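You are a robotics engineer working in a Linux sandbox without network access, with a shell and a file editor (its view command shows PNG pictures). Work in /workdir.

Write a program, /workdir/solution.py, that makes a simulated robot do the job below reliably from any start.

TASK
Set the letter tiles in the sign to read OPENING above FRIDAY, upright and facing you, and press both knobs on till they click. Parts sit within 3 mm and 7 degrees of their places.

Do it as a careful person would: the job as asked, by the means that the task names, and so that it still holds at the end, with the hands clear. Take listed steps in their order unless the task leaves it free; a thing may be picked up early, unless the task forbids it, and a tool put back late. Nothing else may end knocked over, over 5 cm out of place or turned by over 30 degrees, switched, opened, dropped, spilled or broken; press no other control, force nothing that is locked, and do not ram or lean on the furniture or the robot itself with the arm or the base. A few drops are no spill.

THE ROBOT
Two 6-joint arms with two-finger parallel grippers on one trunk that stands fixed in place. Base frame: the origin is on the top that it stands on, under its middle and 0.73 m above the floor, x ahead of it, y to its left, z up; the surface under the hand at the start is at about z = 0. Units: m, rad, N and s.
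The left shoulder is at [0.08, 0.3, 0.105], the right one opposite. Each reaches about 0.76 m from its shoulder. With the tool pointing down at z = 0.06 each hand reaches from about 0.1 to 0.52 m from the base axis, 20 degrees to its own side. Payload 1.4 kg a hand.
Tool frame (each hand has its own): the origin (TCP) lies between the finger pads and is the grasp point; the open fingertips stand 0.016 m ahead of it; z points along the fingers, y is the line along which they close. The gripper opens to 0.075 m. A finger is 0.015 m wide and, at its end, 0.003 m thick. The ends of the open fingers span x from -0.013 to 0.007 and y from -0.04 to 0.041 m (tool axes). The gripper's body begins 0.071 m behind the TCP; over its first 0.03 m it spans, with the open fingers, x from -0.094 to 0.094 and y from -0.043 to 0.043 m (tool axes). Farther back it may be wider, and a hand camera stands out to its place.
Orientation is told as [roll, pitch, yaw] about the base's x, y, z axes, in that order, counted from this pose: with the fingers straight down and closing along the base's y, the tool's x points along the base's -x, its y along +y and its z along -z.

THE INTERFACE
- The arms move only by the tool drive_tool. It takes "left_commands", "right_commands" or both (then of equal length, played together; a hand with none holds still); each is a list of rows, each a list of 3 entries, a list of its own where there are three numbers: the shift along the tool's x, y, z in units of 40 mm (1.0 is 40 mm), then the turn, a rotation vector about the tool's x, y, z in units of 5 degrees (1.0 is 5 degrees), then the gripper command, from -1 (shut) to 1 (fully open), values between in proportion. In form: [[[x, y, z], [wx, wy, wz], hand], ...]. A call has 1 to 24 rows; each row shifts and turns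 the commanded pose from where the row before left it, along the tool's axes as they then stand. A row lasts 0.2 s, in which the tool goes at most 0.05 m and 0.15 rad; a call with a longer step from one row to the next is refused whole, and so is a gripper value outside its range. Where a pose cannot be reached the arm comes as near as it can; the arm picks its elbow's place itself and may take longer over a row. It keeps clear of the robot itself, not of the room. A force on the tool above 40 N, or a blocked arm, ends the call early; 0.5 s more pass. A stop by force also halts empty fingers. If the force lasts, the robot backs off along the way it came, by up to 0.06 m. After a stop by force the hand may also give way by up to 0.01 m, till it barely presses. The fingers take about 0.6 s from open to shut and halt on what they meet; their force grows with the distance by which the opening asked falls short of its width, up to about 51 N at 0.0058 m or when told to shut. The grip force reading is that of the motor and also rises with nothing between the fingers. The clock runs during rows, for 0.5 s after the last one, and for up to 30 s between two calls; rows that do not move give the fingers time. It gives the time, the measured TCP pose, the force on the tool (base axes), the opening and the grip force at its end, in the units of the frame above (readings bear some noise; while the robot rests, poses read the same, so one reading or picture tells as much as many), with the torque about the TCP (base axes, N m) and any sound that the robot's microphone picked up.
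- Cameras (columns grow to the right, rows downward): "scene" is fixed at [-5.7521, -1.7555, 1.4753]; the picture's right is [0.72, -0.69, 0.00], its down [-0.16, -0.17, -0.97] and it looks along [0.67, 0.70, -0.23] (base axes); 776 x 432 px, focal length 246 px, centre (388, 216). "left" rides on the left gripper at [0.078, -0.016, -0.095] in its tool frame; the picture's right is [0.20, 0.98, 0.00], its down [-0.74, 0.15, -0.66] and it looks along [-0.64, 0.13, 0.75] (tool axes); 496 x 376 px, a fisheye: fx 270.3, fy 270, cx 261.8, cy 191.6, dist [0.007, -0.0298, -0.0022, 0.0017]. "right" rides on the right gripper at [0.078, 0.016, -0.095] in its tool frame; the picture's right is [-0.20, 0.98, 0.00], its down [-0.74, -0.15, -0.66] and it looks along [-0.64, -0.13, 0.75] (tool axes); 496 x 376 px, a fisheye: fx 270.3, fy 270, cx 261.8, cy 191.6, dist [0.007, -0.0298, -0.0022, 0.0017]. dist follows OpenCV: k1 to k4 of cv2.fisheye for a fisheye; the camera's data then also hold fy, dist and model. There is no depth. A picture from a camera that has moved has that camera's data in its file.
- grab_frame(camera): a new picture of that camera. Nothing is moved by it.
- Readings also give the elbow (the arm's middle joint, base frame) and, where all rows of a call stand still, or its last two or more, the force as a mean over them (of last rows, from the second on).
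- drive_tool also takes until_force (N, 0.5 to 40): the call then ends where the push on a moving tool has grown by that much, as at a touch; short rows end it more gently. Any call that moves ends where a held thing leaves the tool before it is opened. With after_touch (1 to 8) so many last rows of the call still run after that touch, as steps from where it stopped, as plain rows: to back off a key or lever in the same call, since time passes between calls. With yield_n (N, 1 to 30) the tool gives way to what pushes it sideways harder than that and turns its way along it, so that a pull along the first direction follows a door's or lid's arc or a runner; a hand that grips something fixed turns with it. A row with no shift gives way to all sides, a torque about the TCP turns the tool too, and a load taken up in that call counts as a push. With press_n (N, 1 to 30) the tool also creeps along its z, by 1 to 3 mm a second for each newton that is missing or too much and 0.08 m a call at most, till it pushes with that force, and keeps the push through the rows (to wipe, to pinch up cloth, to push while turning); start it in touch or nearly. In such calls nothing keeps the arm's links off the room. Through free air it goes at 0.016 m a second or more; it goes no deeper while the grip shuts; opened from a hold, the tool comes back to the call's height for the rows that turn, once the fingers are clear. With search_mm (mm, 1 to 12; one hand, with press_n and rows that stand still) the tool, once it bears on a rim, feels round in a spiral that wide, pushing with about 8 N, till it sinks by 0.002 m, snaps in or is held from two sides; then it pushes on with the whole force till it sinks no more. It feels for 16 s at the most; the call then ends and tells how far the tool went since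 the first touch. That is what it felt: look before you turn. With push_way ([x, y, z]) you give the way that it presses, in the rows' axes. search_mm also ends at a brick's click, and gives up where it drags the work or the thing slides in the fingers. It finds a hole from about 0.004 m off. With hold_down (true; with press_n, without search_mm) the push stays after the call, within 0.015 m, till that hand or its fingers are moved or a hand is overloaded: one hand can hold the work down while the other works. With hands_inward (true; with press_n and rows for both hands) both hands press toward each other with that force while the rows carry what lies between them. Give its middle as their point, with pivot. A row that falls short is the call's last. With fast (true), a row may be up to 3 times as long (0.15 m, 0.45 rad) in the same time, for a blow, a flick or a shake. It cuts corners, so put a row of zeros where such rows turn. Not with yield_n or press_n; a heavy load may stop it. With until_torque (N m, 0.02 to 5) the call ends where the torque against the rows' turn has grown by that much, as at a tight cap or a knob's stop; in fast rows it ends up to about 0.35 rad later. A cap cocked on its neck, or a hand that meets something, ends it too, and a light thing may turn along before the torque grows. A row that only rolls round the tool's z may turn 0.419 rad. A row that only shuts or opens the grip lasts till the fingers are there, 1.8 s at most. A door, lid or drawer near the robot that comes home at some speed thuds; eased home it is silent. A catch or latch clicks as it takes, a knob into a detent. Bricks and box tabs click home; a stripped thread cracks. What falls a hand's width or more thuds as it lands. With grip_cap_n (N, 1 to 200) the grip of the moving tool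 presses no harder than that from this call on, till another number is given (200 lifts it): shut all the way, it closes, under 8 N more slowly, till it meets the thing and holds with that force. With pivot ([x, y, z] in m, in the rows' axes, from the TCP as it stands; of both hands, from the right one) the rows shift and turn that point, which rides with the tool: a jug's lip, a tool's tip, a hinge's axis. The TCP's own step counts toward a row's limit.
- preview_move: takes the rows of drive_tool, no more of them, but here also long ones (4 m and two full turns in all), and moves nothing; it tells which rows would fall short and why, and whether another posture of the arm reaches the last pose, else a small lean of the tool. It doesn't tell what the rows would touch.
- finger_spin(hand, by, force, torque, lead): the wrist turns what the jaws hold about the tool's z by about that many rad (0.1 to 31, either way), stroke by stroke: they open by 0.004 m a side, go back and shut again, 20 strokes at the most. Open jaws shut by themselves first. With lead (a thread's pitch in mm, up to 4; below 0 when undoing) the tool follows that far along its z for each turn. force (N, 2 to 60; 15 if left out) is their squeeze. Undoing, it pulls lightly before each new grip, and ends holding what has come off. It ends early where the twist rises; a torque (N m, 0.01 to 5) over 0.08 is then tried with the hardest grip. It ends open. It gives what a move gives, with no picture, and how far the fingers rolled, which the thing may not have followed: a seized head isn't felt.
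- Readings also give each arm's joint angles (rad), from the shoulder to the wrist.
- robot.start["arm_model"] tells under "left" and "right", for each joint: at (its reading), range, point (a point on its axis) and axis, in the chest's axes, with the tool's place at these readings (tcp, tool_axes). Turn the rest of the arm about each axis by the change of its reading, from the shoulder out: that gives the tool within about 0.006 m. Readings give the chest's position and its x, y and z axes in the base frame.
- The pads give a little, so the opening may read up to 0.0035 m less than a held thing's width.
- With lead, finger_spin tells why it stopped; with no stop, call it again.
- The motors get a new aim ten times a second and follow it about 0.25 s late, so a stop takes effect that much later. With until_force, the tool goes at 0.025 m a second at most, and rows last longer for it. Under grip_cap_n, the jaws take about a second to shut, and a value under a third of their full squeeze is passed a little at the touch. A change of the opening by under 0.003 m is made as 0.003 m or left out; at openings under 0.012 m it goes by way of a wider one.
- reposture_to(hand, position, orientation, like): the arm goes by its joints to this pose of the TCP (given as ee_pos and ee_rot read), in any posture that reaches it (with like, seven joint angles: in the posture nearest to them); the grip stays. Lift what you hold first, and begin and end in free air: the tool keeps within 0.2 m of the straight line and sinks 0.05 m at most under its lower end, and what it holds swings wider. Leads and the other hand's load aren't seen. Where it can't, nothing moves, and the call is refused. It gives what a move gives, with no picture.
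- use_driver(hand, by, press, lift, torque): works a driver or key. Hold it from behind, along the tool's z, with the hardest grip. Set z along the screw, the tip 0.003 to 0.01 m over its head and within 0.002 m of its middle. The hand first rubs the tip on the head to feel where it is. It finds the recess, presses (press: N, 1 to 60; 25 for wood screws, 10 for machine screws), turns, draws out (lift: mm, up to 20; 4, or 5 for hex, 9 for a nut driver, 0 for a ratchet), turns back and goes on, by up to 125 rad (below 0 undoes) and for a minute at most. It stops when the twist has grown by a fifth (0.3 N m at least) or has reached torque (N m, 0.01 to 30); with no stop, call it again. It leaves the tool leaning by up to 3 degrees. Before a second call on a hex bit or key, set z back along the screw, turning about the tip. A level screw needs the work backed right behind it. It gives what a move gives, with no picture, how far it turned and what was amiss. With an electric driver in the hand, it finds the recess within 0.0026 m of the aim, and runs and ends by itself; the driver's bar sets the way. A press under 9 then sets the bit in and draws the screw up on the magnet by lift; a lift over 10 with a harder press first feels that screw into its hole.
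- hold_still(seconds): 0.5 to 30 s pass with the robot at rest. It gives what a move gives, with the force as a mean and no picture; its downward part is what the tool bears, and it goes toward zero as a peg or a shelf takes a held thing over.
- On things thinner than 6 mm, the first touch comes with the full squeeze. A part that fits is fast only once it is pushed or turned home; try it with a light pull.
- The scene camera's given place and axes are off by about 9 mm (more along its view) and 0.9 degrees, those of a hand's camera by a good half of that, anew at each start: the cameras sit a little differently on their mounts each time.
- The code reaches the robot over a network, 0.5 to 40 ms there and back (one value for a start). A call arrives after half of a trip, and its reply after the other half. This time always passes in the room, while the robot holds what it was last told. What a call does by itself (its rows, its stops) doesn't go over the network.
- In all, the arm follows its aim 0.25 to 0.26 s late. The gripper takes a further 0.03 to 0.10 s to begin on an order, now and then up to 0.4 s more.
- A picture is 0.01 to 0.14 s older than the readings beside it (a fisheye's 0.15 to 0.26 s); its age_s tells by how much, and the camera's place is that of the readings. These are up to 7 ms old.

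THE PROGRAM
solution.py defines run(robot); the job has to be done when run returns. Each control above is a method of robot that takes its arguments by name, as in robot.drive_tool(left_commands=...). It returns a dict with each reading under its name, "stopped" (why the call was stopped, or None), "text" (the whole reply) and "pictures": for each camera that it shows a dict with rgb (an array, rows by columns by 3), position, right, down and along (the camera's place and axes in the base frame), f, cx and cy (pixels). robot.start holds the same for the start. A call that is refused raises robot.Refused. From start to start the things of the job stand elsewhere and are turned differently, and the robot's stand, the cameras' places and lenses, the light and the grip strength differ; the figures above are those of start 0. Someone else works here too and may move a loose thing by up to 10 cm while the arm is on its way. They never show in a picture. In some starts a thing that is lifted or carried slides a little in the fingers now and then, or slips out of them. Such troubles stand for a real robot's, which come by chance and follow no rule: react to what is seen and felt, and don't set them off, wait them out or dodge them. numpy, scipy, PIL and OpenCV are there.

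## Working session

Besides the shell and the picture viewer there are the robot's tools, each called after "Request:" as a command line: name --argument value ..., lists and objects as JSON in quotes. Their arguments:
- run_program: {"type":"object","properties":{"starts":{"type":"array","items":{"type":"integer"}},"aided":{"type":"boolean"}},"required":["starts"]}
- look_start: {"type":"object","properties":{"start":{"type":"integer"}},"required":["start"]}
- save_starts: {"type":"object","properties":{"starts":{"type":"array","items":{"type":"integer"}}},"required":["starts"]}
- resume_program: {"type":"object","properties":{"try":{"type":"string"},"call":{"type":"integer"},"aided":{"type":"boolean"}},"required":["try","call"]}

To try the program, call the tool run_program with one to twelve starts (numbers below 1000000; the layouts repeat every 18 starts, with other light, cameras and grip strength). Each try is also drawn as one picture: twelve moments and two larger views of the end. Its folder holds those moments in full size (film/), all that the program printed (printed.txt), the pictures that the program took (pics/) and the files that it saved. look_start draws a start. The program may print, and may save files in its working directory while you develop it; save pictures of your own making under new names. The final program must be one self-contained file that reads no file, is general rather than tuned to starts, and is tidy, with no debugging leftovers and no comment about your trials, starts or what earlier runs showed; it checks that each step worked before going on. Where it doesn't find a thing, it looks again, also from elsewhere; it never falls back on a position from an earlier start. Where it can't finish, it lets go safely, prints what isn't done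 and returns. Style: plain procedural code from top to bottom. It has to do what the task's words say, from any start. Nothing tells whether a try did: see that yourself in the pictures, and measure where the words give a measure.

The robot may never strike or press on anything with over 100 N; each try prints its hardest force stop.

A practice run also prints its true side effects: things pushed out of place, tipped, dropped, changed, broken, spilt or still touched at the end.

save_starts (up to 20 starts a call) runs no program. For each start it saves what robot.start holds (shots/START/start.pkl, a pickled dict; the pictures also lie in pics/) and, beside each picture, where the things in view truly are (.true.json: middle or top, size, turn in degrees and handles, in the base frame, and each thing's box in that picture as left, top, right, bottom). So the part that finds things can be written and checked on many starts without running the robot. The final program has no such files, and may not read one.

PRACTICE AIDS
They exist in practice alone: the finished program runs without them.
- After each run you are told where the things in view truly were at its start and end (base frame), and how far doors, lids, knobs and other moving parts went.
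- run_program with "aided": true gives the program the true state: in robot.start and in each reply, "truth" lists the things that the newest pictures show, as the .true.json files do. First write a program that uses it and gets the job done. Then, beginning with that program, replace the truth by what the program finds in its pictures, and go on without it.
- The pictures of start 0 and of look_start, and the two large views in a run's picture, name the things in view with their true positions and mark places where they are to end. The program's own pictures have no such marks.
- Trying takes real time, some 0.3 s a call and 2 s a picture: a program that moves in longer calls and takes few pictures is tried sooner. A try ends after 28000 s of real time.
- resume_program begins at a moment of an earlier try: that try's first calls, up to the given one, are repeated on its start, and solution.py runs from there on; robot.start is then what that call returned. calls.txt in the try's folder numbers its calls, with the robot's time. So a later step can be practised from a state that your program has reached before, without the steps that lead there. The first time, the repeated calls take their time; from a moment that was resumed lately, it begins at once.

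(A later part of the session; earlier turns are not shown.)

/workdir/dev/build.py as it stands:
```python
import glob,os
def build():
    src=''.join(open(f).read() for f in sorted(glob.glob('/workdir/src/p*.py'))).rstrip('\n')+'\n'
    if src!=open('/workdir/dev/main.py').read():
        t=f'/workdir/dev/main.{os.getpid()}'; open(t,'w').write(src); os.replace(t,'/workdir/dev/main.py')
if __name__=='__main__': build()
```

```bash
cd /workdir; cat src/p9k_knobs.py; cat src/p7t_loose.py
```

```text
# ---------------------------------------------------------------- planning the knobs' ways

MOUNT_OPENING = 33 * MM


def finger_tips(opening):
    return np.array([(x, k * (opening / MM / 2 + 2.6), 16) for x in (-5.5, 5.9) for k in (-1, 1)]) * MM


def level_grip(point, height, heading, pitch, lean, opening):
    """The tool's pose for gripping about a point at some height over the table, as deep as the table lets it."""
    R = rz(heading) @ rx(lean * DEG) @ ry(-pitch * DEG) @ DOWN
    drop = -(finger_tips(opening) + (2 * MM, 0, -16 * MM)) @ R[2]
    depth = min(11 * MM, (height - 1 * MM - drop.max()) / -R[2, 2])
    return frame(R, point) @ shift(2 * MM, 0, depth - 16 * MM), depth


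def standing(pose):
    return pose[2, 2] > 0.7


def knob_grip(pose, grip):
    """The tool's pose for gripping a knob, the opening, and how far the fingers reach past the knob's middle.

    A grip is (quarter turns from the knob's axis, pitch, lean, play): even quarters take the ball, odd ones both ends.
    """
    quarter, pitch, lean, play = grip
    along = pose[:3, 0] if standing(pose) else pose[:3, 2]
    by_ends = round(quarter) % 2 and not standing(pose)
    opening = 2 * BALL_RADIUS + 12.5 * MM * by_ends + play * MM
    T, depth = level_grip(carry(pose, (0, 0, -6 * MM * by_ends)), BALL_RADIUS + 12 * MM * standing(pose),
                          math.atan2(along[1], along[0]) + quarter * math.pi / 2, pitch, lean, opening)
    return T, opening, depth


def over(hand, T, heights, slack=1 * DEG):
    """Tool poses straight above T."""
    poses = column(hand, T, T[:3, 3], T[:3, 1], heights, slack)
    if not poses:
        raise Trouble(f"the {hand} arm does not reach")
    return poses


def hold_cost(hand, room, T, balls):
    """How awkward it is to bring the tool down to this pose; inf if it can't be done."""
    if spare(hand, joints_for(hand, T)) < 4 * DEG:
        return math.inf
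    poses = column(hand, T, T[:3, 3], T[:3, 1], [0.004, 0.018, 0.034, 0.05])
    if len(poses) < 4 or tilt_between(T, poses[1]) > 5 * DEG:
        return math.inf
    joints = [joints_for(hand, pose) for pose in poses]
    clear = min(arm_gap(room, hand, q, balls) + 0.2 * (pose[2, 3] - T[2, 3]) for q, pose in zip(joints, poses))
    body = min(arm_gap(room, hand, q, balls[balls[:, 2] < -0.06]) for q in joints[:2])
    radius, palm = norm((T[:3, 3] - foot(hand))[:2]), carry(T, (-0.015, 0, -0.075))
    if clear < -4 * MM or body < 2 * MM:
        return math.inf
    return (0.08 * max(0, 5.5 - clear / MM) ** 2 + 0.04 * max(0, 12 - body / MM)
            + 0.03 * max(0, 12 - spare(hand, joints[0]) / DEG) + 0.01 * tilt_between(T, poses[-1]) / DEG
            + 6 * max(0, radius - 0.42) + 30 * max(0, 0.16 - radius)
            + 60 * max(0, 0.124 - palm[0]) * (abs(palm[1]) < 0.25))


def post_hold(hand, post, grip):
    """The best turn for a knob on this post when the tool is at this pose in the knob's frame: cost and turn."""
    room, balls = obstacles(hand, [part for part in W.parts if part.where == "loose"]), hand_balls(hand, MOUNT_OPENING)
    trials = []
    for yaw in np.arange(36) * 10 * DEG:
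        T = seat_pose(post) @ frame(rz(yaw), (0, 0, 0.002)) @ grip
        q = joints_for(hand, T)
        if spare(hand, q) > 5 * DEG and spare(hand, joints_for(hand, shift(0, 0, 0.04) @ T)) > 3 * DEG:
            body, tips = arm_gap(room, hand, q, balls[balls[:, 2] < -0.02]), gap(room, T, balls)
            cost = (0.06 * max(0, 15 - body / MM) + 0.08 * max(0, 4 - tips / MM)
                    + 0.03 * max(0, 15 - spare(hand, q) / DEG) + 0.15 * abs(q[5]) + 0.15 * abs(q[4] - math.pi / 2)
                    + 3 * max(0, norm((T[:3, 3] - foot(hand))[:2]) - 0.45))
            trials.append((cost if body > 5 * MM and tips > -3 * MM else math.inf, frame(rz(yaw))))
    return min(trials, key=lambda trial: trial[0], default=(math.inf, None))


def knob_picks(knob, pose, grips):
    """The ways to pick up a knob at this pose, the best first, as (cost, hand, grip)."""
    picks, things = [], world_things(0.04, [knob])
    for hand in SIDE:
        room = obstacles(hand, [knob])
        for grip in grips:
            quarter, pitch, lean, play = grip
            T, opening, depth = knob_grip(pose, grip)
            cost = hold_cost(hand, room, T, hand_balls(hand, opening)) if depth > 4.5 * MM else math.inf
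            if cost < math.inf:
                cost += 0.02 * abs(lean) + 0.02 * max(0, pitch) + 0.05 * (14 - play) + 0.1 * max(0, 8 - depth / MM)
                cost += 0.3 * (round(quarter) % 2) + abs(quarter - round(quarter))
                cost += sum(norm(place - pose[:3, 3]) < 0.02 and tried[:3] == (hand, quarter, pitch)
                            for place, tried in knob.failed)
                seen = [view_quality(hand, shift(0, 0, rise) @ T, carry(pose, KNOB_BALLS[:, :3]), UP, things) > 0
                        for rise in (0.024, 0.06)]
                picks.append((cost + 2 - 1.5 * seen[0].mean() - 0.5 * seen[1].mean(), hand, grip))
    return sorted(picks, key=lambda pick: pick[0])


def free_posts():
    return [post for post in W.posts if not occupant(post)]


def post_cost(hand, post, pose, grip):
    key = (hand, post.name, grip, standing(pose))
    if key not in W.costs:
        W.costs[key] = post_hold(hand, post, inv(pose) @ knob_grip(pose, grip)[0])[0]
    return W.costs[key]


def best_mounting(knob, pose):
    """The cheapest way from this pose straight onto a post, turning the knob upright: cost, hand, grip and post."""
    grips = [(0, -36, lean, 14) for lean in (0, -10, 10)]
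    if standing(pose):
        grips = [(quarter / 2, pitch, 0, 14) for quarter in range(8) for pitch in (0, 20)]
    return min(((cost + post_cost(hand, post, pose, grip), hand, grip, post)
                for cost, hand, grip in knob_picks(knob, pose, grips)[:6] for post in free_posts()),
               key=lambda trial: trial[0], default=(math.inf, None, None, None))


def free_spots(part):
    """Places on the table, well apart, with room around them and within easy reach."""
    radius = np.hypot(TABLE_POINTS[:, 0] - 0.06, np.abs(TABLE_POINTS[:, 1]) - 0.3)
    clear = clearance(as_room(table_blocks([part])), TABLE_POINTS)
    reached = (TABLE_POINTS[:, 0] > 0.14) & (radius > 0.16) & (radius < 0.43)
    usable = reached & (on_table(TABLE_POINTS) > 0.8) & (clear > 0.035)
    spots = []
    for k in np.argsort(0.3 * np.abs(radius - 0.23) - np.minimum(clear, 0.1)):
        if usable[k] and all(norm(TABLE_POINTS[k] - spot) > 0.055 for spot in spots):
            spots.append(TABLE_POINTS[k])
    return spots[:30]


def onward_cost(knob, pose):
    """What it takes to get a knob from this pose onto a post, at once or after one more shift."""
    lying = resting_poses(KNOB, pose[:3, 3])[0]
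    hands = [hand for hand in SIDE if any(post_cost(hand, post, lying, (0, -36, 0, 14)) < 1.5 for post in free_posts())]
    away = min(norm(pose[:3, 3] - foot(hand)) for hand in hands or SIDE)
    return min(best_mounting(knob, pose)[0], 2.5 + 10 * max(0, away - 0.38))


def best_shift(knob, least_gap=0.0):
    """The cheapest way to lay a knob down where it can go on to a post from: cost, hand, grip and new pose."""
    grips = [(quarter, pitch, lean, play) for quarter in (0, 0.8, 1, 1.2, 2, 2.8, 3, 3.2)
             for pitch in (0, -18, 18, -36, 36) for lean in (0, -10, 10, -20, 20) for play in (14, 7)]
    picks = knob_picks(knob, knob.pose, grips)
    picks = [pick for hand in SIDE for pick in [pick for pick in picks if pick[1] == hand][:6]]
    stances = [pose for spot in free_spots(knob) if picks and gap_to_sign(spot) > least_gap
               for pose in resting_poses(KNOB, spot) if standing(pose) == standing(knob.pose)]
    onward = [onward_cost(knob, pose) for pose in stances]
    best, rooms = (math.inf, None, None, None), {hand: obstacles(hand, [knob]) for hand in SIDE}
    for k in np.argsort(onward):
        for cost, hand, grip in picks:
            if cost + onward[k] < best[0]:
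                T, opening, _ = knob_grip(stances[k], grip)
                cost += onward[k] + hold_cost(hand, rooms[hand], T, hand_balls(hand, opening + 0.004))
                best = min(best, (cost, hand, grip, stances[k]), key=lambda trial: trial[0])
    return best


def gap_to_sign(point):
    return clearance(as_room(fixture_blocks("sign")), point[None])[0]


# ---------------------------------------------------------------- carrying knobs

KNOB_SLACK = np.array([3 * DEG, 3 * DEG, 2 * DEG, 2 * MM, 1 * MM, 1 * MM])
PEG_SLACK = np.array([2 * DEG, 2 * DEG, 10 * DEG, 0.6 * MM, 0.6 * MM, 1.5 * MM])
PEG = 12 * MM


def touch_down(hand, T):
    """Lower the tool to about pose T, till it or its load rests on something. Tells whether it does."""
    for depth in np.array([1, 5, 9]) * MM:
        follow(hand, over(hand, T, [-depth], 0), 0.005, False)
        note("  down", depth / MM, (tool_now(hand)[2, 3] - T[2, 3]) / MM, W.reply[hand + "_wrist_force"])
        if W.reply[hand + "_wrist_force"][2] > 4 or tool_now(hand)[2, 3] - T[2, 3] + depth > 5 * MM:
            return True
    return False


def pick_knob(hand, knob, grip):
    """Take a loose knob, looking at it again on the way down."""
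    def grip_poses(heights):
        return over(hand, knob_grip(knob.pose, grip)[0], heights)

    def offset(height):
        return log6(inv(grip_poses([height])[0]) @ tool_now(hand))

    def check(radius, needed=True):
        before = knob.pose
        if not sight_loose([look(hand)], knob, 0.16 if needed else 0.03):
            points = carry(before, KNOB_BALLS[:, :3])
            quality = view_quality(hand, tool_now(hand), points, UP, world_things(opening, [knob]))
            if not needed or quality.min() == 0:
                return
            knob.where = "lost"
            raise Trouble(f"{knob.name} is not where it was")
        if standing(knob.pose):
            knob.pose[:3, :3] = before[:3, :3] if standing(before) else np.eye(3)
        if norm(knob.pose[:3, 3] - before[:3, 3]) > radius or knob.pose[:3, 2] @ before[:3, 2] < math.cos(15 * DEG):
            raise Trouble(f"{knob.name} lies otherwise than thought")

    park(OTHER[hand])
    W.grip[hand] = opening = knob_grip(knob.pose, grip)[1]
    knob.failed.append((knob.pose[:3, 3], (hand,) + grip))
    travel(hand, joints_or_trouble(hand, grip_poses(rise_heights(0, 0.06))[-1]))
    check(0.015)
    follow(hand, grip_poses(rise_heights(0.026, 0.045))[::-1])
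    check(0.008)
    if abs(offset(0.026)[4]) > (grip[3] / 2 - 3) * MM:
        nudge(hand, np.eye(4), grip_poses([0.026])[0], KNOB_SLACK)
    follow(hand, grip_poses([0.006, 0.015])[::-1], 0.008, False)
    if W.reply[hand + "_wrist_force"][2] > 4 or touch_down(hand, grip_poses([0])[0]):
        learn_height(hand, finger_tips(opening), floor_at(knob.pose[:3, 3]))
    check(0.015, False)
    for _ in range(3):
        note("pick knob", offset(0) / ([DEG] * 3 + [MM] * 3))
        if (np.abs(offset(0)) < 1.7 * KNOB_SLACK).all() or offset(0)[5] < -9 * MM:
            break
        nudge(hand, np.eye(4), grip_poses([0])[0], KNOB_SLACK, False)
    if offset(0)[5] > -6 * MM:
        set_grip(hand, SHUT)
    note("gripped", W.opening[hand] / MM)
    if abs(W.opening[hand] + 1 * MM - opening + grip[3] * MM) > 3.5 * MM:
        set_grip(hand, opening)
        raise Trouble(f"{knob.name} is not gripped")
    knob.failed.pop()
    knob.pose = inv(tool_now(hand)) @ knob.pose
    knob.pose[1, 3] = 0 if abs(knob.pose[1, 2]) < 0.7 else math.copysign(6 * MM, knob.pose[1, 2])
    knob.gripped, knob.where = knob.pose, hand
    follow(hand, over(hand, tool_now(hand), rise_heights(0.012, 0.06), 0))
    look(hand)
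    knob.gripped = knob.pose


def lay_down(hand, part, T):
    """Put what the hand holds down on the table, with the tool about at pose T."""
    def height(tool):
        return carry(tool @ part.pose, np.concatenate([piece.points for piece in part.shape]))[:, 2].min()

    travel(hand, joints_or_trouble(hand, over(hand, T, rise_heights(0, 0.05), 0)[-1]))
    look(hand)
    T = shift(0, 0, -height(T)) @ T
    follow(hand, over(hand, T, rise_heights(0.008, 0.035), 0)[::-1])
    touch_down(hand, T)
    ease(hand)
    part.pose, part.where = tool_now(hand) @ part.pose, "loose"
    set_grip(hand, W.opening[hand] + 12 * MM)
    follow(hand, over(hand, tool_now(hand), rise_heights(0.012, 0.06), 0))
    if not sight_loose([look(hand)], part):
        part.where = "lost"


def lay_aside(hand, part):
    """Put what the hand holds down at any free place that it reaches."""
    room, balls = obstacles(hand), hand_balls(hand, W.opening[hand] + 12 * MM)
    spots = free_spots(part)
    resting = [pose @ inv(part.pose) for spot in spots for pose in resting_poses(part.shape, spot)]
    upright = [tool_pose(spot + 0.02 * UP, heading) for spot in spots for heading in np.arange(-90, 91, 45) * DEG]
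    costs = [hold_cost(hand, room, T, balls) for T in resting] + [hold_cost(hand, room, T, balls) + 2 for T in upright]
    if min(costs, default=math.inf) == math.inf:
        raise Trouble(f"there is no place for {part.name}")
    lay_down(hand, part, (resting + upright)[np.argmin(costs)])


def sight_mounted(pic, knob):
    """Whether the picture shows a knob on its post."""
    M = inv(pic.camera) @ seat_pose(knob.seat)
    seen = fit(pic, KNOB, M, spread(1.5, np.array([1.5, 1.5, 3])), scenery(pic, [knob]), 8)
    note("mounted", log6(inv(M) @ seen.M)[3:] / MM, seen.good, seen.count, seen.support, overlap(pic, knob, seen.M))
    return seen.good > 0.45 or overlap(pic, knob, seen.M) > 0.6


def mount_knob(hand, knob, post):
    """Slip the knob in the hand over the peg of a post, and let go."""
    def goal(height, aside):
        return seat_pose(post) @ shift(*aside, height) @ turn

    def offset():
        return carry(inv(seat_pose(post)) @ tool_now(hand) @ knob.pose, (0, 0, -COLLAR_END)) + COLLAR_END * UP

    def aim(height, aside, free=True):
        mouth = shift(0, 0, -COLLAR_END)
        nudge(hand, knob.pose @ mouth, goal(height, aside) @ mouth, PEG_SLACK, free)
        note("  aimed", height / MM, offset() / MM, W.reply[hand + "_wrist_force"])

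    cost, turn = post_hold(hand, post, inv(knob.pose))
    if cost == math.inf:
        raise Trouble(f"the {hand} arm does not reach {post.name}")
    travel(hand, joints_or_trouble(hand, goal(0.04, (0, 0)) @ inv(knob.pose)))
    look_at(hand, "sign")
    note("above", offset() / MM)
    ahead = unit((turn @ inv(knob.pose))[:2, 2])
    for along, across in ((0, 0), (0, 0), (2.5, 0), (-2.5, 0), (0, 2), (0, -2), (4.5, 0), (-4.5, 0)):
        aside = (along * ahead + across * ahead[::-1] * (-1, 1)) * MM
        aim(PEG + 12 * MM, aside)
        if norm(offset()[:2] - aside) > 5 * MM:
            aim(PEG + 10 * MM, aside)
        look_at(hand, "sign")
        note("near", offset() / MM)
        for _ in range(4):
            if norm(offset()[:2] - aside) < 1.2 * MM and offset()[2] < PEG + 6 * MM:
                break
            aim(PEG + 4 * MM, aside)
        aim(PEG - 7 * MM, aside, False)
        aim(0, aside, False)
        look(hand)
        note("down", offset() / MM)
        if offset()[2] < PEG / 2 and norm(offset()[:2]) < 7 * MM:
            break
    else:
        raise Trouble(f"{knob.name} does not go onto {post.name}")
    knob.where, knob.seat, knob.pose = "seated", post, np.eye(4)
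    set_grip(hand, MOUNT_OPENING)
    follow(hand, over(hand, tool_now(hand), [0.012, 0.025, 0.04], 0))


def press_knob(knob):
    """Press a knob home with the tips of the nearly shut fingers, till it clicks."""
    def press_pose(heading, pitch, height):
        return tool_pose(seat_pose(knob.seat)[:3, 3] + height * UP, heading, pitch) @ shift(0, 0, -0.029)

    trials = []
    for hand in SIDE:
        room, balls = obstacles(hand, [knob]), hand_balls(hand, 0.008)
        radial = math.atan2(*(seat_pose(knob.seat)[:3, 3] - foot(hand))[1::-1])
        for aside, pitch in itertools.product(np.arange(-60, 61, 30) * DEG, np.arange(5, 36, 5) * DEG):
            joints = [joints_for(hand, press_pose(radial + aside, pitch, height)) for height in (0, 0.025)]
            if min(spare(hand, q) for q in joints) > 3 * DEG and arm_gap(room, hand, joints[0], balls) > 8 * MM:
                trials.append((abs(pitch - 7 * DEG) + 0.1 * abs(aside), hand, (radial + aside, pitch)))
    if not trials:
        raise Trouble(f"neither arm reaches {knob.seat.name}")
    _, hand, way = min(trials)
    park(OTHER[hand])
    W.grip[hand] = 0.008
    travel(hand, joints_or_trouble(hand, press_pose(*way, 0.025)))
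    for force in (24, 30):
        if not sight_mounted(look_at(hand, "sign"), knob):
            knob.pose, knob.where = seat_pose(knob.seat), "lost"
            raise Trouble(f"{knob.name} is not on {knob.seat.name}")
        for _ in range(4):
            nudge(hand, np.eye(4), press_pose(*way, 0.007), GRIP_SLACK * (1, 1, 3, 0.5, 1, 1))
            if norm((inv(press_pose(*way, 0.007)) @ tool_now(hand))[:3, 3] * (1, 1, 0.5)) < 2 * MM:
                break
        nudge(hand, np.eye(4), press_pose(*way, -0.002), GRIP_SLACK * (1, 1, 3, 0.5, 1, 1), False)
        note("tips", (inv(press_pose(*way, 0)) @ tool_now(hand))[:3, 3] / MM, W.reply[hand + "_wrist_force"], np.array(way) / DEG)
        play({hand: [W.command[hand]] * 12}, press_n=force)
        note("pressed", (inv(press_pose(*way, 0)) @ tool_now(hand))[:3, 3] / MM, W.reply[hand + "_wrist_force"])
        knob.clicked = W.clicks > sum(other.clicked for other in W.knobs)
        W.command[hand] = W.q[hand].copy()
        follow(hand, over(hand, tool_now(hand), [0.015, 0.03, 0.045], 0), free=False)
        W.adrift.add(hand)
        resync(hand)
        follow(hand, [press_pose(*way, height) for height in (0.012, 0.03)])
        if knob.clicked:
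            return
    raise Trouble(f"{knob.name} does not click")


def shift_knob(knob, hand, grip, pose):
    print(f"{knob.name}: to a better place with the {hand} hand")
    note(str(grip), pose[:3, 3] / MM)
    pick_knob(hand, knob, grip)
    lay_down(hand, knob, knob_grip(pose, grip)[0])


def advance_knob(knob):
    """Do the next thing that a knob needs: find it, shift it, put it on a post or press it."""
    if knob.where == "lost":
        search(knob)
    elif knob.where == "seated":
        press_knob(knob)
    else:
        cost, hand, grip, post = best_mounting(knob, knob.pose)
        shifting = best_shift(knob) if cost > 1 else (math.inf,)
        note("costs", cost, shifting[0])
        if shifting[0] + 0.6 < cost:
            shift_knob(knob, *shifting[1:])
        elif cost < math.inf:
            print(f"{knob.name}: to {post.name} with the {hand} hand")
            pick_knob(hand, knob, grip)
            mount_knob(hand, knob, post)
        else:
            knob.where = "lost"
            raise Trouble(f"there is no way to take {knob.name}")


# ---------------------------------------------------------------- loose parts

def reachable(spacing):
    """Points on the table that a hand can get at."""
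    return np.array([(x, y, 0.0) for x in np.arange(0.125, 0.58, spacing) for y in np.arange(-0.775, 0.78, spacing)
                     if 0.11 < math.hypot(x - 0.06, abs(y) - 0.3) < 0.52])


TABLE_POINTS = reachable(0.025)
NOWHERE = shift(0, 0, 9)  # the pose of a part of which there is no trace


def floor_at(point):
    """The height of the table, or of the sign's base, under a point."""
    local = carry(inv(fixture_pose("sign")), point)
    return 12 * MM * (abs(local[0]) < 0.05 and abs(local[1]) < 0.205)


def resting_poses(shape, point):
    """The ways in which a part may rest on a level surface, with its middle over this point."""
    at = shift(point[0], point[1], floor_at(point))
    turns = [at @ frame(rz(yaw)) for yaw in np.arange(8) * 45 * DEG]
    if shape is KNOB:
        return [T @ frame(ry(84 * DEG), (0.004, 0, BALL_RADIUS)) for T in turns] + [at @ shift(0, 0, COLLAR_END)]
    return turns + [T @ frame(ry(90 * DEG) @ rz(flip), (-TILE_TALL / 2, 0, TILE_THICK / 2))
                    for T in turns[:4] for flip in (0, math.pi)]


def colours_of(part):
    return [BRASS] if part.shape is KNOB else [CREAM, INK, BROWN, WOOD]


def strays(pic, part):
    """Places where the picture shows a patch like this part that nothing known explains."""
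    brass = [piece for piece in FIXTURES["sign"] if piece.material == BRASS]
    known = scenery(pic, [part, "sign"]) + [(brass, inv(pic.camera) @ fixture_pose("sign"))]
    areas = (100, 1300) if part.shape is KNOB else (500, 5000)
    mask = np.uint8((pic.chance[..., colours_of(part)].sum(-1) > 127) & in_view(PIXELS) & ~mask_of(known, 3))
    _, _, stats, middles = cv2.connectedComponentsWithStats(cv2.morphologyEx(mask, cv2.MORPH_OPEN, np.ones((4, 4))))
    eye, places = pic.camera[:3, 3], []
    for area, way in zip(stats[1:, 4], rays_of(middles[1:]) @ pic.camera[:3, :3].T):
        point = eye - way * (eye[2] - 0.012) / min(way[2], -0.01)
        point = eye + (point - eye) * (1 - floor_at(point) / (eye[2] - 0.012))
        distance = norm(point - eye)
        sized = areas[0] < area * (distance / FOCAL[0] / MM) ** 2 < areas[1]
        if sized and distance < 0.5 and norm(TABLE_POINTS - point * (1, 1, 0)).min() < 0.08:
            places.append(point)
    return places


def fit_loose(pic, part, pose, turn, move):
    """Fit a part that is thought to lie at this pose, give or take some degrees and millimetres in the level."""
    rise = 1.5 if floor_at(pose[:3, 3]) else 0.6 * move
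    axes = np.kron(np.eye(2), pose[:3, :3])
    cov = axes.T @ spread(np.array([2, 2, turn]), np.array([move, move, rise])) @ axes
    seen = fit(pic, part.shape, inv(pic.camera) @ pose, cov, scenery(pic, [part]), 8)
    seen.pose = pic.camera @ seen.M
    seen.merit = overlap(pic, part, seen.M) - 0.004 * seen.strain - 0.05 * (pose[2, 2] > 0.7)
    return seen


def overlap(pic, part, M):
    """How well a part at pose M in the camera covers the patch of its colour in the picture, from 0 to 1."""
    pixels = project(carry(M, np.concatenate([piece.points for piece in part.shape])))
    if not in_view(pixels).any():
        return 0.0
    margin = 0.35 * np.ptp(pixels, axis=0).max()
    (left, top), (right, bottom) = np.int32(np.clip([pixels.min(0) - margin, pixels.max(0) + margin], 0, SIZE))
    window = (slice(top, bottom, 1 + int(margin / 20)), slice(left, right, 1 + int(margin / 20)))
    rays, chance = RAYS[window].reshape(-1, 3), pic.chance[window].reshape(-1, 8) / 255
    depth, material, _ = cast(rays, scenery(pic, [part]))
    inside, telling = cast(rays, [(part.shape, M)])[0] < depth, ~np.isin(material, colours_of(part))
    alike = chance[:, colours_of(part)].sum(1)
    shown = np.maximum(alike, chance[:, [CREAM, WOOD]].sum(1))
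    share = np.sum(inside & telling) * window[0].step ** 2 / cv2.contourArea(cv2.convexHull(np.float32(pixels)))
    union = np.sum(inside & telling) + alike[~inside & telling].sum()
    return shown[inside & telling].sum() / (union + 12) * min(1, share + 0.3) ** 0.5


def sight_loose(pics, part, radius=0.16):
    """Find a part in some pictures, within a radius of where it last was. Tells whether it is there."""
    others = [other.pose[:3, 3] for other in W.parts
              if other.where == "loose" and other is not part and other.shape is part.shape]
    places = [(norm(point - pic.camera[:3, 3]), pic, point) for pic in pics for point in strays(pic, part)
              if norm(point - part.pose[:3, 3]) < radius and all(norm(point - other) > 0.025 for other in others)]
    guesses = [(pic, pose) for _, pic, point in sorted(places, key=lambda place: place[0])[:8]
               for pose in resting_poses(part.shape, point)]
    trials = [fit_loose(pic, part, pose, 25, 7) for pic, pose in guesses]
    for pic in pics if part.where == "loose" else []:
        trials += [fit_loose(pic, part, part.pose, 25, 7), fit_loose(pic, part, part.pose, 8, 3)]
        trials[-1].merit += 0.03  # most likely it still lies as it did
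    best = max(trials, key=lambda seen: seen.merit + 0.2 * seen.good, default=None)
    note("loose", part.name, len(trials), *([best.merit, best.support, best.good, best.count, best.strain, best.pose[:3, 3] / MM, best.pose[:3, 2]] if best else []))
    unmoved = best and part.where == "loose" and norm(best.pose[:3, 3] - part.pose[:3, 3]) < 6 * MM
    if best is None or min(best.merit, best.good) < (0.38 if unmoved else 0.55):
        return False
    part.pose, part.where = best.pose, "loose"
    return True


def search(part, pics=()):
    """Look over the table till a part is found: first about the place where it last was, then where none has looked."""
    points = np.array([point + (floor_at(point) + 0.01) * UP for point in reachable(0.01)])
    points = points[clearance(as_room(table_blocks([part])), points) > 0.009]
    chance = 0.02 + np.exp(-(norm(points - part.pose[:3, 3]) / 0.12) ** 2)
    around = cKDTree(points).query_ball_point(points[::3], 0.05)
    for _ in range(30):
        if sight_loose(pics, part, math.inf):
            return
        for pic in pics:
            tool = pic.camera @ inv(W.mount[pic.hand])
            quality = view_quality(pic.hand, tool, points, UP, world_things(pic.opening, [part]))
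            chance *= 1 - (2.5 * quality).clip(0, 0.95)
        likeliest = max(around, key=lambda patch: chance[patch].sum())
        near = norm(points - points[likeliest].mean(0)) < 0.1
        hand, q, _ = best_view(points[near], UP, 1 - chance[near] / chance[near].max(), [part])
        chance[likeliest] *= 0.3 if hand else 0.01
        pics = [look_from(hand, q)] if hand else []
    part.pose = NOWHERE
    raise Trouble(f"{part.name} is not found")


def on_table(points):
    """How sure it is that there is table under each point and around it."""
    cells = np.round((points[:, :2] - (GRID_X[0], GRID_Y[0])) / CELL).astype(int)
    return W.table[cells[:, 0], cells[:, 1]]
```

```bash
cd /workdir; grep -H "wrist stop" runs/0{17,18,19,20,21,22,23}_start*/log.txt | sed 's/  */ /g' | cut -c1-170 | head -70; grep -n "wrist_stop\|def wrist_bend" -A3 src/p1_base.py src/p6_room.py src/p4_filter.py | head -60
```

```text
runs/021_start148/log.txt: 192 wrist stop right [-41.6 44.3 38.0 83.2 82.7 43.3] [-0.5 1.1 -0.6 3.5 -0.6 0.7]
runs/021_start150/log.txt: 230 wrist stop right [58.3 48.3 22.5 77.3 81.1 -28.4] [-0.2 3.1 -4.7 2.6 -0.7 -0.4]
runs/021_start157/log.txt: 143 wrist stop right [-23.3 40.4 45.5 83.7 90.4 -109.5] [-0.5 2.1 -2.7 2.6 0.4 -0.7]
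runs/021_start157/log.txt: 205 wrist stop right [-36.8 49.9 19.0 78.0 106.6 56.2] [-0.0 -1.6 -0.8 5.1 0.3 0.0]
runs/021_start162/log.txt: 311 wrist stop right [66.0 44.8 34.7 81.1 73.6 3.9] [-0.7 -1.2 0.5 2.8 -1.2 -0.8]
runs/023_start166/log.txt: 223 wrist stop right [-41.6 44.9 37.6 83.1 82.9 43.4] [-0.5 0.8 -0.4 4.1 -0.7 -0.9]
runs/023_start166/log.txt: 325 wrist stop left [65.4 59.2 20.7 79.0 82.7 -22.8] [0.0 1.6 0.8 2.5 1.7 -0.5]
runs/023_start168/log.txt: 237 wrist stop right [59.3 46.7 23.6 76.5 82.3 -28.1] [0.5 3.3 -5.7 3.0 0.6 0.5]
runs/023_start175/log.txt: 89 wrist stop right [-23.2 41.4 43.3 83.6 90.7 -108.7] [-0.4 1.0 -0.6 2.8 0.5 -0.5]
runs/023_start176/log.txt: 84 wrist stop left [56.2 52.5 22.8 77.2 74.7 -32.2] [0.5 3.6 -6.5 3.8 0.9 0.4]
src/p1_base.py:148:def wrist_bend(q):
src/p1_base.py-149-    """A wrist may stop short of its stated range, and the sooner the farther the arm is stretched out."""
src/p1_base.py-150-    return q[3] + 0.2 * q[1] - 0.1 * q[2]
src/p1_base.py-151-
--
src/p1_base.py:158:               W.wrist_stop[hand] - wrist_bend(q))
src/p1_base.py-159-
src/p1_base.py-160-
src/p1_base.py-161-def tool_pose(p, heading=0.0, pitch=0.0):
```

```bash
cd /workdir; for r in 023_start176:84 023_start168:237 021_start150:230; do d=${r%:*}; n=${r#*:}; echo == $r; awk -v n=$n '$1>=n-8 && $1<=n+8' runs/$d/log.txt | sed 's/  */ /g' | cut -c1-200; done
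```

```text
== 023_start176:84
 76 move [0.19 -0.07 -0.15 -0.34 0.21 -0.20] [-0.3 -1.9 0.5 -1.3 -0.6 0.5] [-1.3 -14.5 30.7 -21.3 -3.7 0.5]
 77 slide 0.75 2.42 1.34
 77 held 0.88 0.34 0.33 1.19
 77 look sign 0.93 right 0.86
 77 hover [1.1 4.3 2.1 1.2] [-4.8 0.5 -0.0 -1.1 0.8 18.4]
 78 move [0.00 -0.12 -0.21 -0.03 0.17 -0.14] [-0.3 -2.1 0.3 -1.3 -0.6 0.4] [0.00 -0.12 0.00 -0.83 -0.40 0.00]
 78 hover [1.4 0.8 2.1 0.4] [-5.6 0.6 -0.2 -1.3 -2.8 18.8]
 79 move [0.00 -0.10 0.00 0.08 0.00 -0.07] [-0.3 -2.1 0.3 -1.2 -0.6 -0.7] [0.00 -0.21 0.00 -0.20 0.00 -0.50]
 79 hover [0.26 0.58 0.78 0.13] [-5.9 0.2 -0.6 0.0 -4.0 20.3]
 80 move [-0.2 0.5 -1.1 1.3 0.2 0.4] [0.3 1.8 -2.4 2.1 0.8 -0.3] [0.9 4.2 -7.1 5.4 2.0 -0.1]
 80 entered [-0.8 -0.5 7.5] [-3.6 -0.5 -0.7] [-3.3 4.4 -2.0]
 81 move [0.0 1.0 -1.6 1.3 0.2 0.0] [0.3 2.3 -2.9 2.2 0.8 -0.3] [0.0 6.0 -9.5 7.3 0.3 0.0]
 81 pushed [-1.1 1.3 -0.6 -1.0 0.2 0.2] [-3.2 4.6 -1.9]
 82 slide 0.75 2.38 1.13
 82 held 0.98 0.32 0.32 0.58
 82 look sign 0.94 right 0.87
 84 move [0.1 2.2 -5.3 2.7 0.2 -0.4] [0.5 3.6 -6.5 3.8 0.9 0.4] [0.7 3.4 -10.7 6.2 1.8 -0.1]
 84 wrist stop left [56.2 52.5 22.8 77.2 74.7 -32.2] [0.5 3.6 -6.5 3.8 0.9 0.4]
 85 look sign 0.94 right 0.90
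 85 seated tile G 0.89 0.30 [-1.0 0.5 -0.9 -0.2 0.1 -0.3]
 85 PRINT tile P: from right 1.2 to sign 1.2 with the right hand
 86 move [0.36 0.16 -0.16 -0.13 -0.11 0.04] [-0.14 -0.87 0.51 0.86 0.48 0.67] [-86.0 -62.4 67.3 4.9 15.4 32.3]
 87 move [0.05 -0.40 0.74 0.38 -0.12 0.26] [0.51 0.79 -0.61 -0.44 -0.82 -0.50] [28.3 45.8 -34.3 -3.2 -29.1 -68.3]
 88 look right 0.81 sign 0.82
 88 seated tile P 0.94 0.35 [0.03 -0.20 -0.03 0.18 -0.12 -0.08]
 88 pick right tile P [6.1 0.2 1.2]
 89 move [-0.15 -0.47 0.68 -0.22 -0.09 0.32] [0.4 -1.5 1.3 -0.9 -0.9 0.6] [0.2 -0.6 2.3 -0.5 -0.1 0.1]
 90 look right 0.79 sign 0.84
 90 seated tile P 0.94 0.24 [0.04 -0.62 0.22 0.20 -0.12 -0.07]
 91 move [-0.04 -0.65 0.47 -0.70 0.12 0.21] [0.4 -1.9 1.4 -1.4 -0.8 0.7] [0.0 -0.3 4.1 -3.8 0.0 0.0]
 92 look right 0.65 sign 0.66
 92 seated tile P 0.45 0.10 [0.10 -0.39 -0.73 -0.13 -0.06 -0.10]
 92 pick right tile P [-3.1 -0.8 -3.6]
== 023_start168:237
 229 move [-0.14 0.11 -0.15 0.08 -0.15 0.25] [0.3 1.0 0.6 -0.8 -1.1 -0.5] [30.8 10.6 13.3 -25.2 -23.2 -47.5]
 230 look right 0.97
 230 seated tile I 0.99 0.40 [0.1 -0.5 0.2 -1.0 -0.2 -0.2]
 230 pick right tile I [0.6 1.2 -2.0]
 231 move [0.33 -0.24 0.21 -0.04 0.02 -0.36] [-0.24 0.70 0.86 -0.89 0.75 0.42] [-0.0 0.4 3.2 -3.7 -0.0 -0.0]
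 232 look right 0.85
 232 seated tile I 0.93 0.31 [0.1 -1.1 0.5 -1.6 -0.1 -0.5]
 232 pick right tile I [-0.2 -3.6 -0.4]
 233 move [-0.00 0.02 -0.32 0.08 -0.15 0.02] [-0.2 1.0 0.5 -0.8 -1.2 -0.6] [0.0 0.1 0.0 -0.5 -1.0 -0.5]
 233 pick right tile I [-0.7 -1.2 -1.6]
 235 slide 2.50 3.60 1.29
 235 held 0.98 0.40 0.43 2.07
 235 look right 0.94
 236 move [0.16 0.22 -0.61 0.21 -0.19 -0.00] [0.5 1.0 -1.7 0.8 0.5 0.6] [0.0 0.6 -4.1 3.6 0.0 0.0]
 237 move [0.1 2.0 -4.4 2.3 -0.0 -0.2] [0.5 3.3 -5.7 3.0 0.6 0.5] [59.1 47.8 -72.4 11.1 15.8 19.7]
 237 wrist stop right [59.3 46.7 23.6 76.5 82.3 -28.1] [0.5 3.3 -5.7 3.0 0.6 0.5]
 238 slide 0.75 3.88 0.63
 238 held 0.92 0.29 0.31 -0.01
 238 look sign 0.92
 238 seat right tile I sign 1.5 [-0.5 -9.8 -0.2 -1.2 -4.0 83.9]
 239 move [0.18 -0.27 -0.67 0.39 0.13 -0.35] [-0.33 0.99 -0.21 -0.75 -0.85 0.40] [-2.4 0.2 6.1 -3.8 -5.8 0.2]
 240 move [0.10 -0.27 0.25 -0.30 -0.17 -0.27] [-0.4 -1.9 0.8 -1.5 -1.3 0.5] [-1.2 -10.5 22.9 -17.5 -3.6 0.7]
 241 slide 0.75 4.17 0.68
 241 held 0.95 0.32 0.31 -3.05
 241 look sign 0.93
 241 hover [1.8 0.8 0.8 0.5] [5.5 0.3 -0.5 1.6 2.4 21.7]
 242 move [0.17 0.00 0.00 0.29 0.14 -0.21] [-0.3 -1.9 0.8 -1.2 -1.1 0.3] [0.00 0.00 0.00 0.00 -0.49 0.00]
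 242 hover [1.7 0.8 1.6 0.0] [6.0 0.6 -0.5 1.5 3.9 22.6]
 243 move [0.00 0.00 -0.06 0.11 0.07 -0.01] [-0.3 -1.9 0.7 -1.1 -1.1 -0.7] [0.00 0.00 0.34 0.00 -0.39 -0.50]
 243 hover [0.04 0.54 0.30 0.02] [6.0 0.9 0.1 -0.0 3.9 20.8]
 244 move [-0.3 0.6 -1.1 1.2 0.1 -0.1] [0.2 1.9 -2.5 1.8 0.7 -0.7] [0.9 3.9 -6.7 5.2 2.0 -0.1]
 244 entered [-2.0 0.2 8.3] [3.6 -0.3 0.3] [-2.9 -4.5 -2.3]
 245 move [-0.2 0.9 -1.3 1.1 0.3 0.1] [0.1 2.2 -2.7 1.7 0.9 -0.6] [0.0 5.6 -8.6 6.6 0.5 0.0]
 245 pushed [1.1 1.2 0.4 -2.5 0.7 0.6] [-2.5 -4.7 -2.1]
== 021_start150:230
 222 move [-0.24 0.12 -0.14 -0.09 0.34 0.34] [0.3 1.2 0.6 -1.0 -0.8 -0.4] [-0.0 0.4 3.2 -3.7 -0.0 -0.0]
 223 pick right tile I [-3.6 -1.1 -0.5] 0.65 0.23
 224 move [0.00 -0.53 0.00 -0.16 0.24 -0.08] [0.3 0.7 0.6 -1.2 0.9 0.6] [0.00 0.00 0.00 -0.97 0.56 0.88]
 224 pick right tile I [-1.2 0.0 -2.8] 0.65 0.23
 227 move [-0.14 -0.37 0.19 -0.02 -0.24 0.11] [0.30 0.55 -0.81 0.33 0.61 -0.48] [0.0 0.6 -4.2 3.6 0.0 0.0]
 228 move [-0.05 -0.33 0.61 0.10 -0.03 -0.32] [0.38 0.74 -0.21 0.34 0.65 0.38] [59.3 45.0 -67.0 8.2 17.5 19.2]
 229 seat right tile I sign 1.5 [-0.7 0.2 87.1] [0.3 -12.1 -0.4] 0.84 0.94 0.75 3.61 0.25 0.24 0.27 0.09
 230 move [0.2 2.2 -4.1 2.3 0.0 0.2] [-0.2 3.1 -4.7 2.6 -0.7 -0.4] [-1.9 3.5 -4.1 3.0 -4.1 -0.2]
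 230 wrist stop right [58.3 48.3 22.5 77.3 81.1 -28.4] [-0.2 3.1 -4.7 2.6 -0.7 -0.4]
 231 move [0.00 -0.38 0.53 -0.30 -0.34 -0.22] [-0.4 -2.2 1.2 -1.7 -1.1 0.4] [-0.6 -1.7 7.6 -4.5 -1.8 0.3]
 232 move [0.04 -0.09 0.03 0.12 -0.06 -0.25] [-0.3 -1.9 0.7 -1.3 -1.0 0.4] [-1.9 -8.5 19.2 -14.7 -5.4 0.6]
 233 seat right tile I sign 1.5 [2.8 2.4 22.1] [5.3 0.1 -0.2] 0.97 0.93 0.75 3.74 0.50 0.30 0.31 0.68
 233 hover [2.9 0.8 1.2 0.7] [5.3 0.1 -0.2 2.8 2.4 22.1]
 234 move [0.16 0.11 0.15 0.17 -0.03 -0.20] [-0.2 -1.8 0.9 -1.1 -1.0 0.2] [0.00 0.00 0.21 0.00 -0.72 0.00]
 234 hover [2.1 0.4 2.5 0.2] [5.8 0.6 -0.2 2.0 3.4 23.5]
 235 move [0.00 0.00 0.03 0.11 -0.06 0.00] [-0.2 -1.8 0.9 -1.0 -1.1 0.2] [0.00 0.00 0.38 0.00 -0.34 0.00]
 235 hover [0.61 0.01 0.82 0.25] [5.8 0.9 -0.1 0.6 3.2 21.8]
 236 move [-0.00 0.29 -0.50 0.68 0.17 0.20] [0.4 1.2 -1.1 1.0 0.8 -0.4] [0.9 4.1 -6.9 5.3 1.9 -0.1]
 236 entered [0.5 -1.0 8.1] [3.5 -0.3 0.3] [-3.0 -3.9 -1.5]
 237 move [-0.16 0.45 -0.47 0.34 -0.25 0.23] [0.3 1.4 -1.1 0.7 0.6 0.8] [0.0 5.6 -8.5 6.4 0.0 0.7]
 237 pushed [0.8 1.6 -0.2 -0.7 -1.1 0.3] [-3.7 -4.5 -2.0]
```

```bash
cd /workdir/dev; python3 final.py; cat ../solution.py
```

```text
undefined set()
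lines 2457 longest 120 over 120: 0
import sys; sys.path.insert(0,'/workdir/dev')
import harness
def run(robot): harness.run(robot)
```

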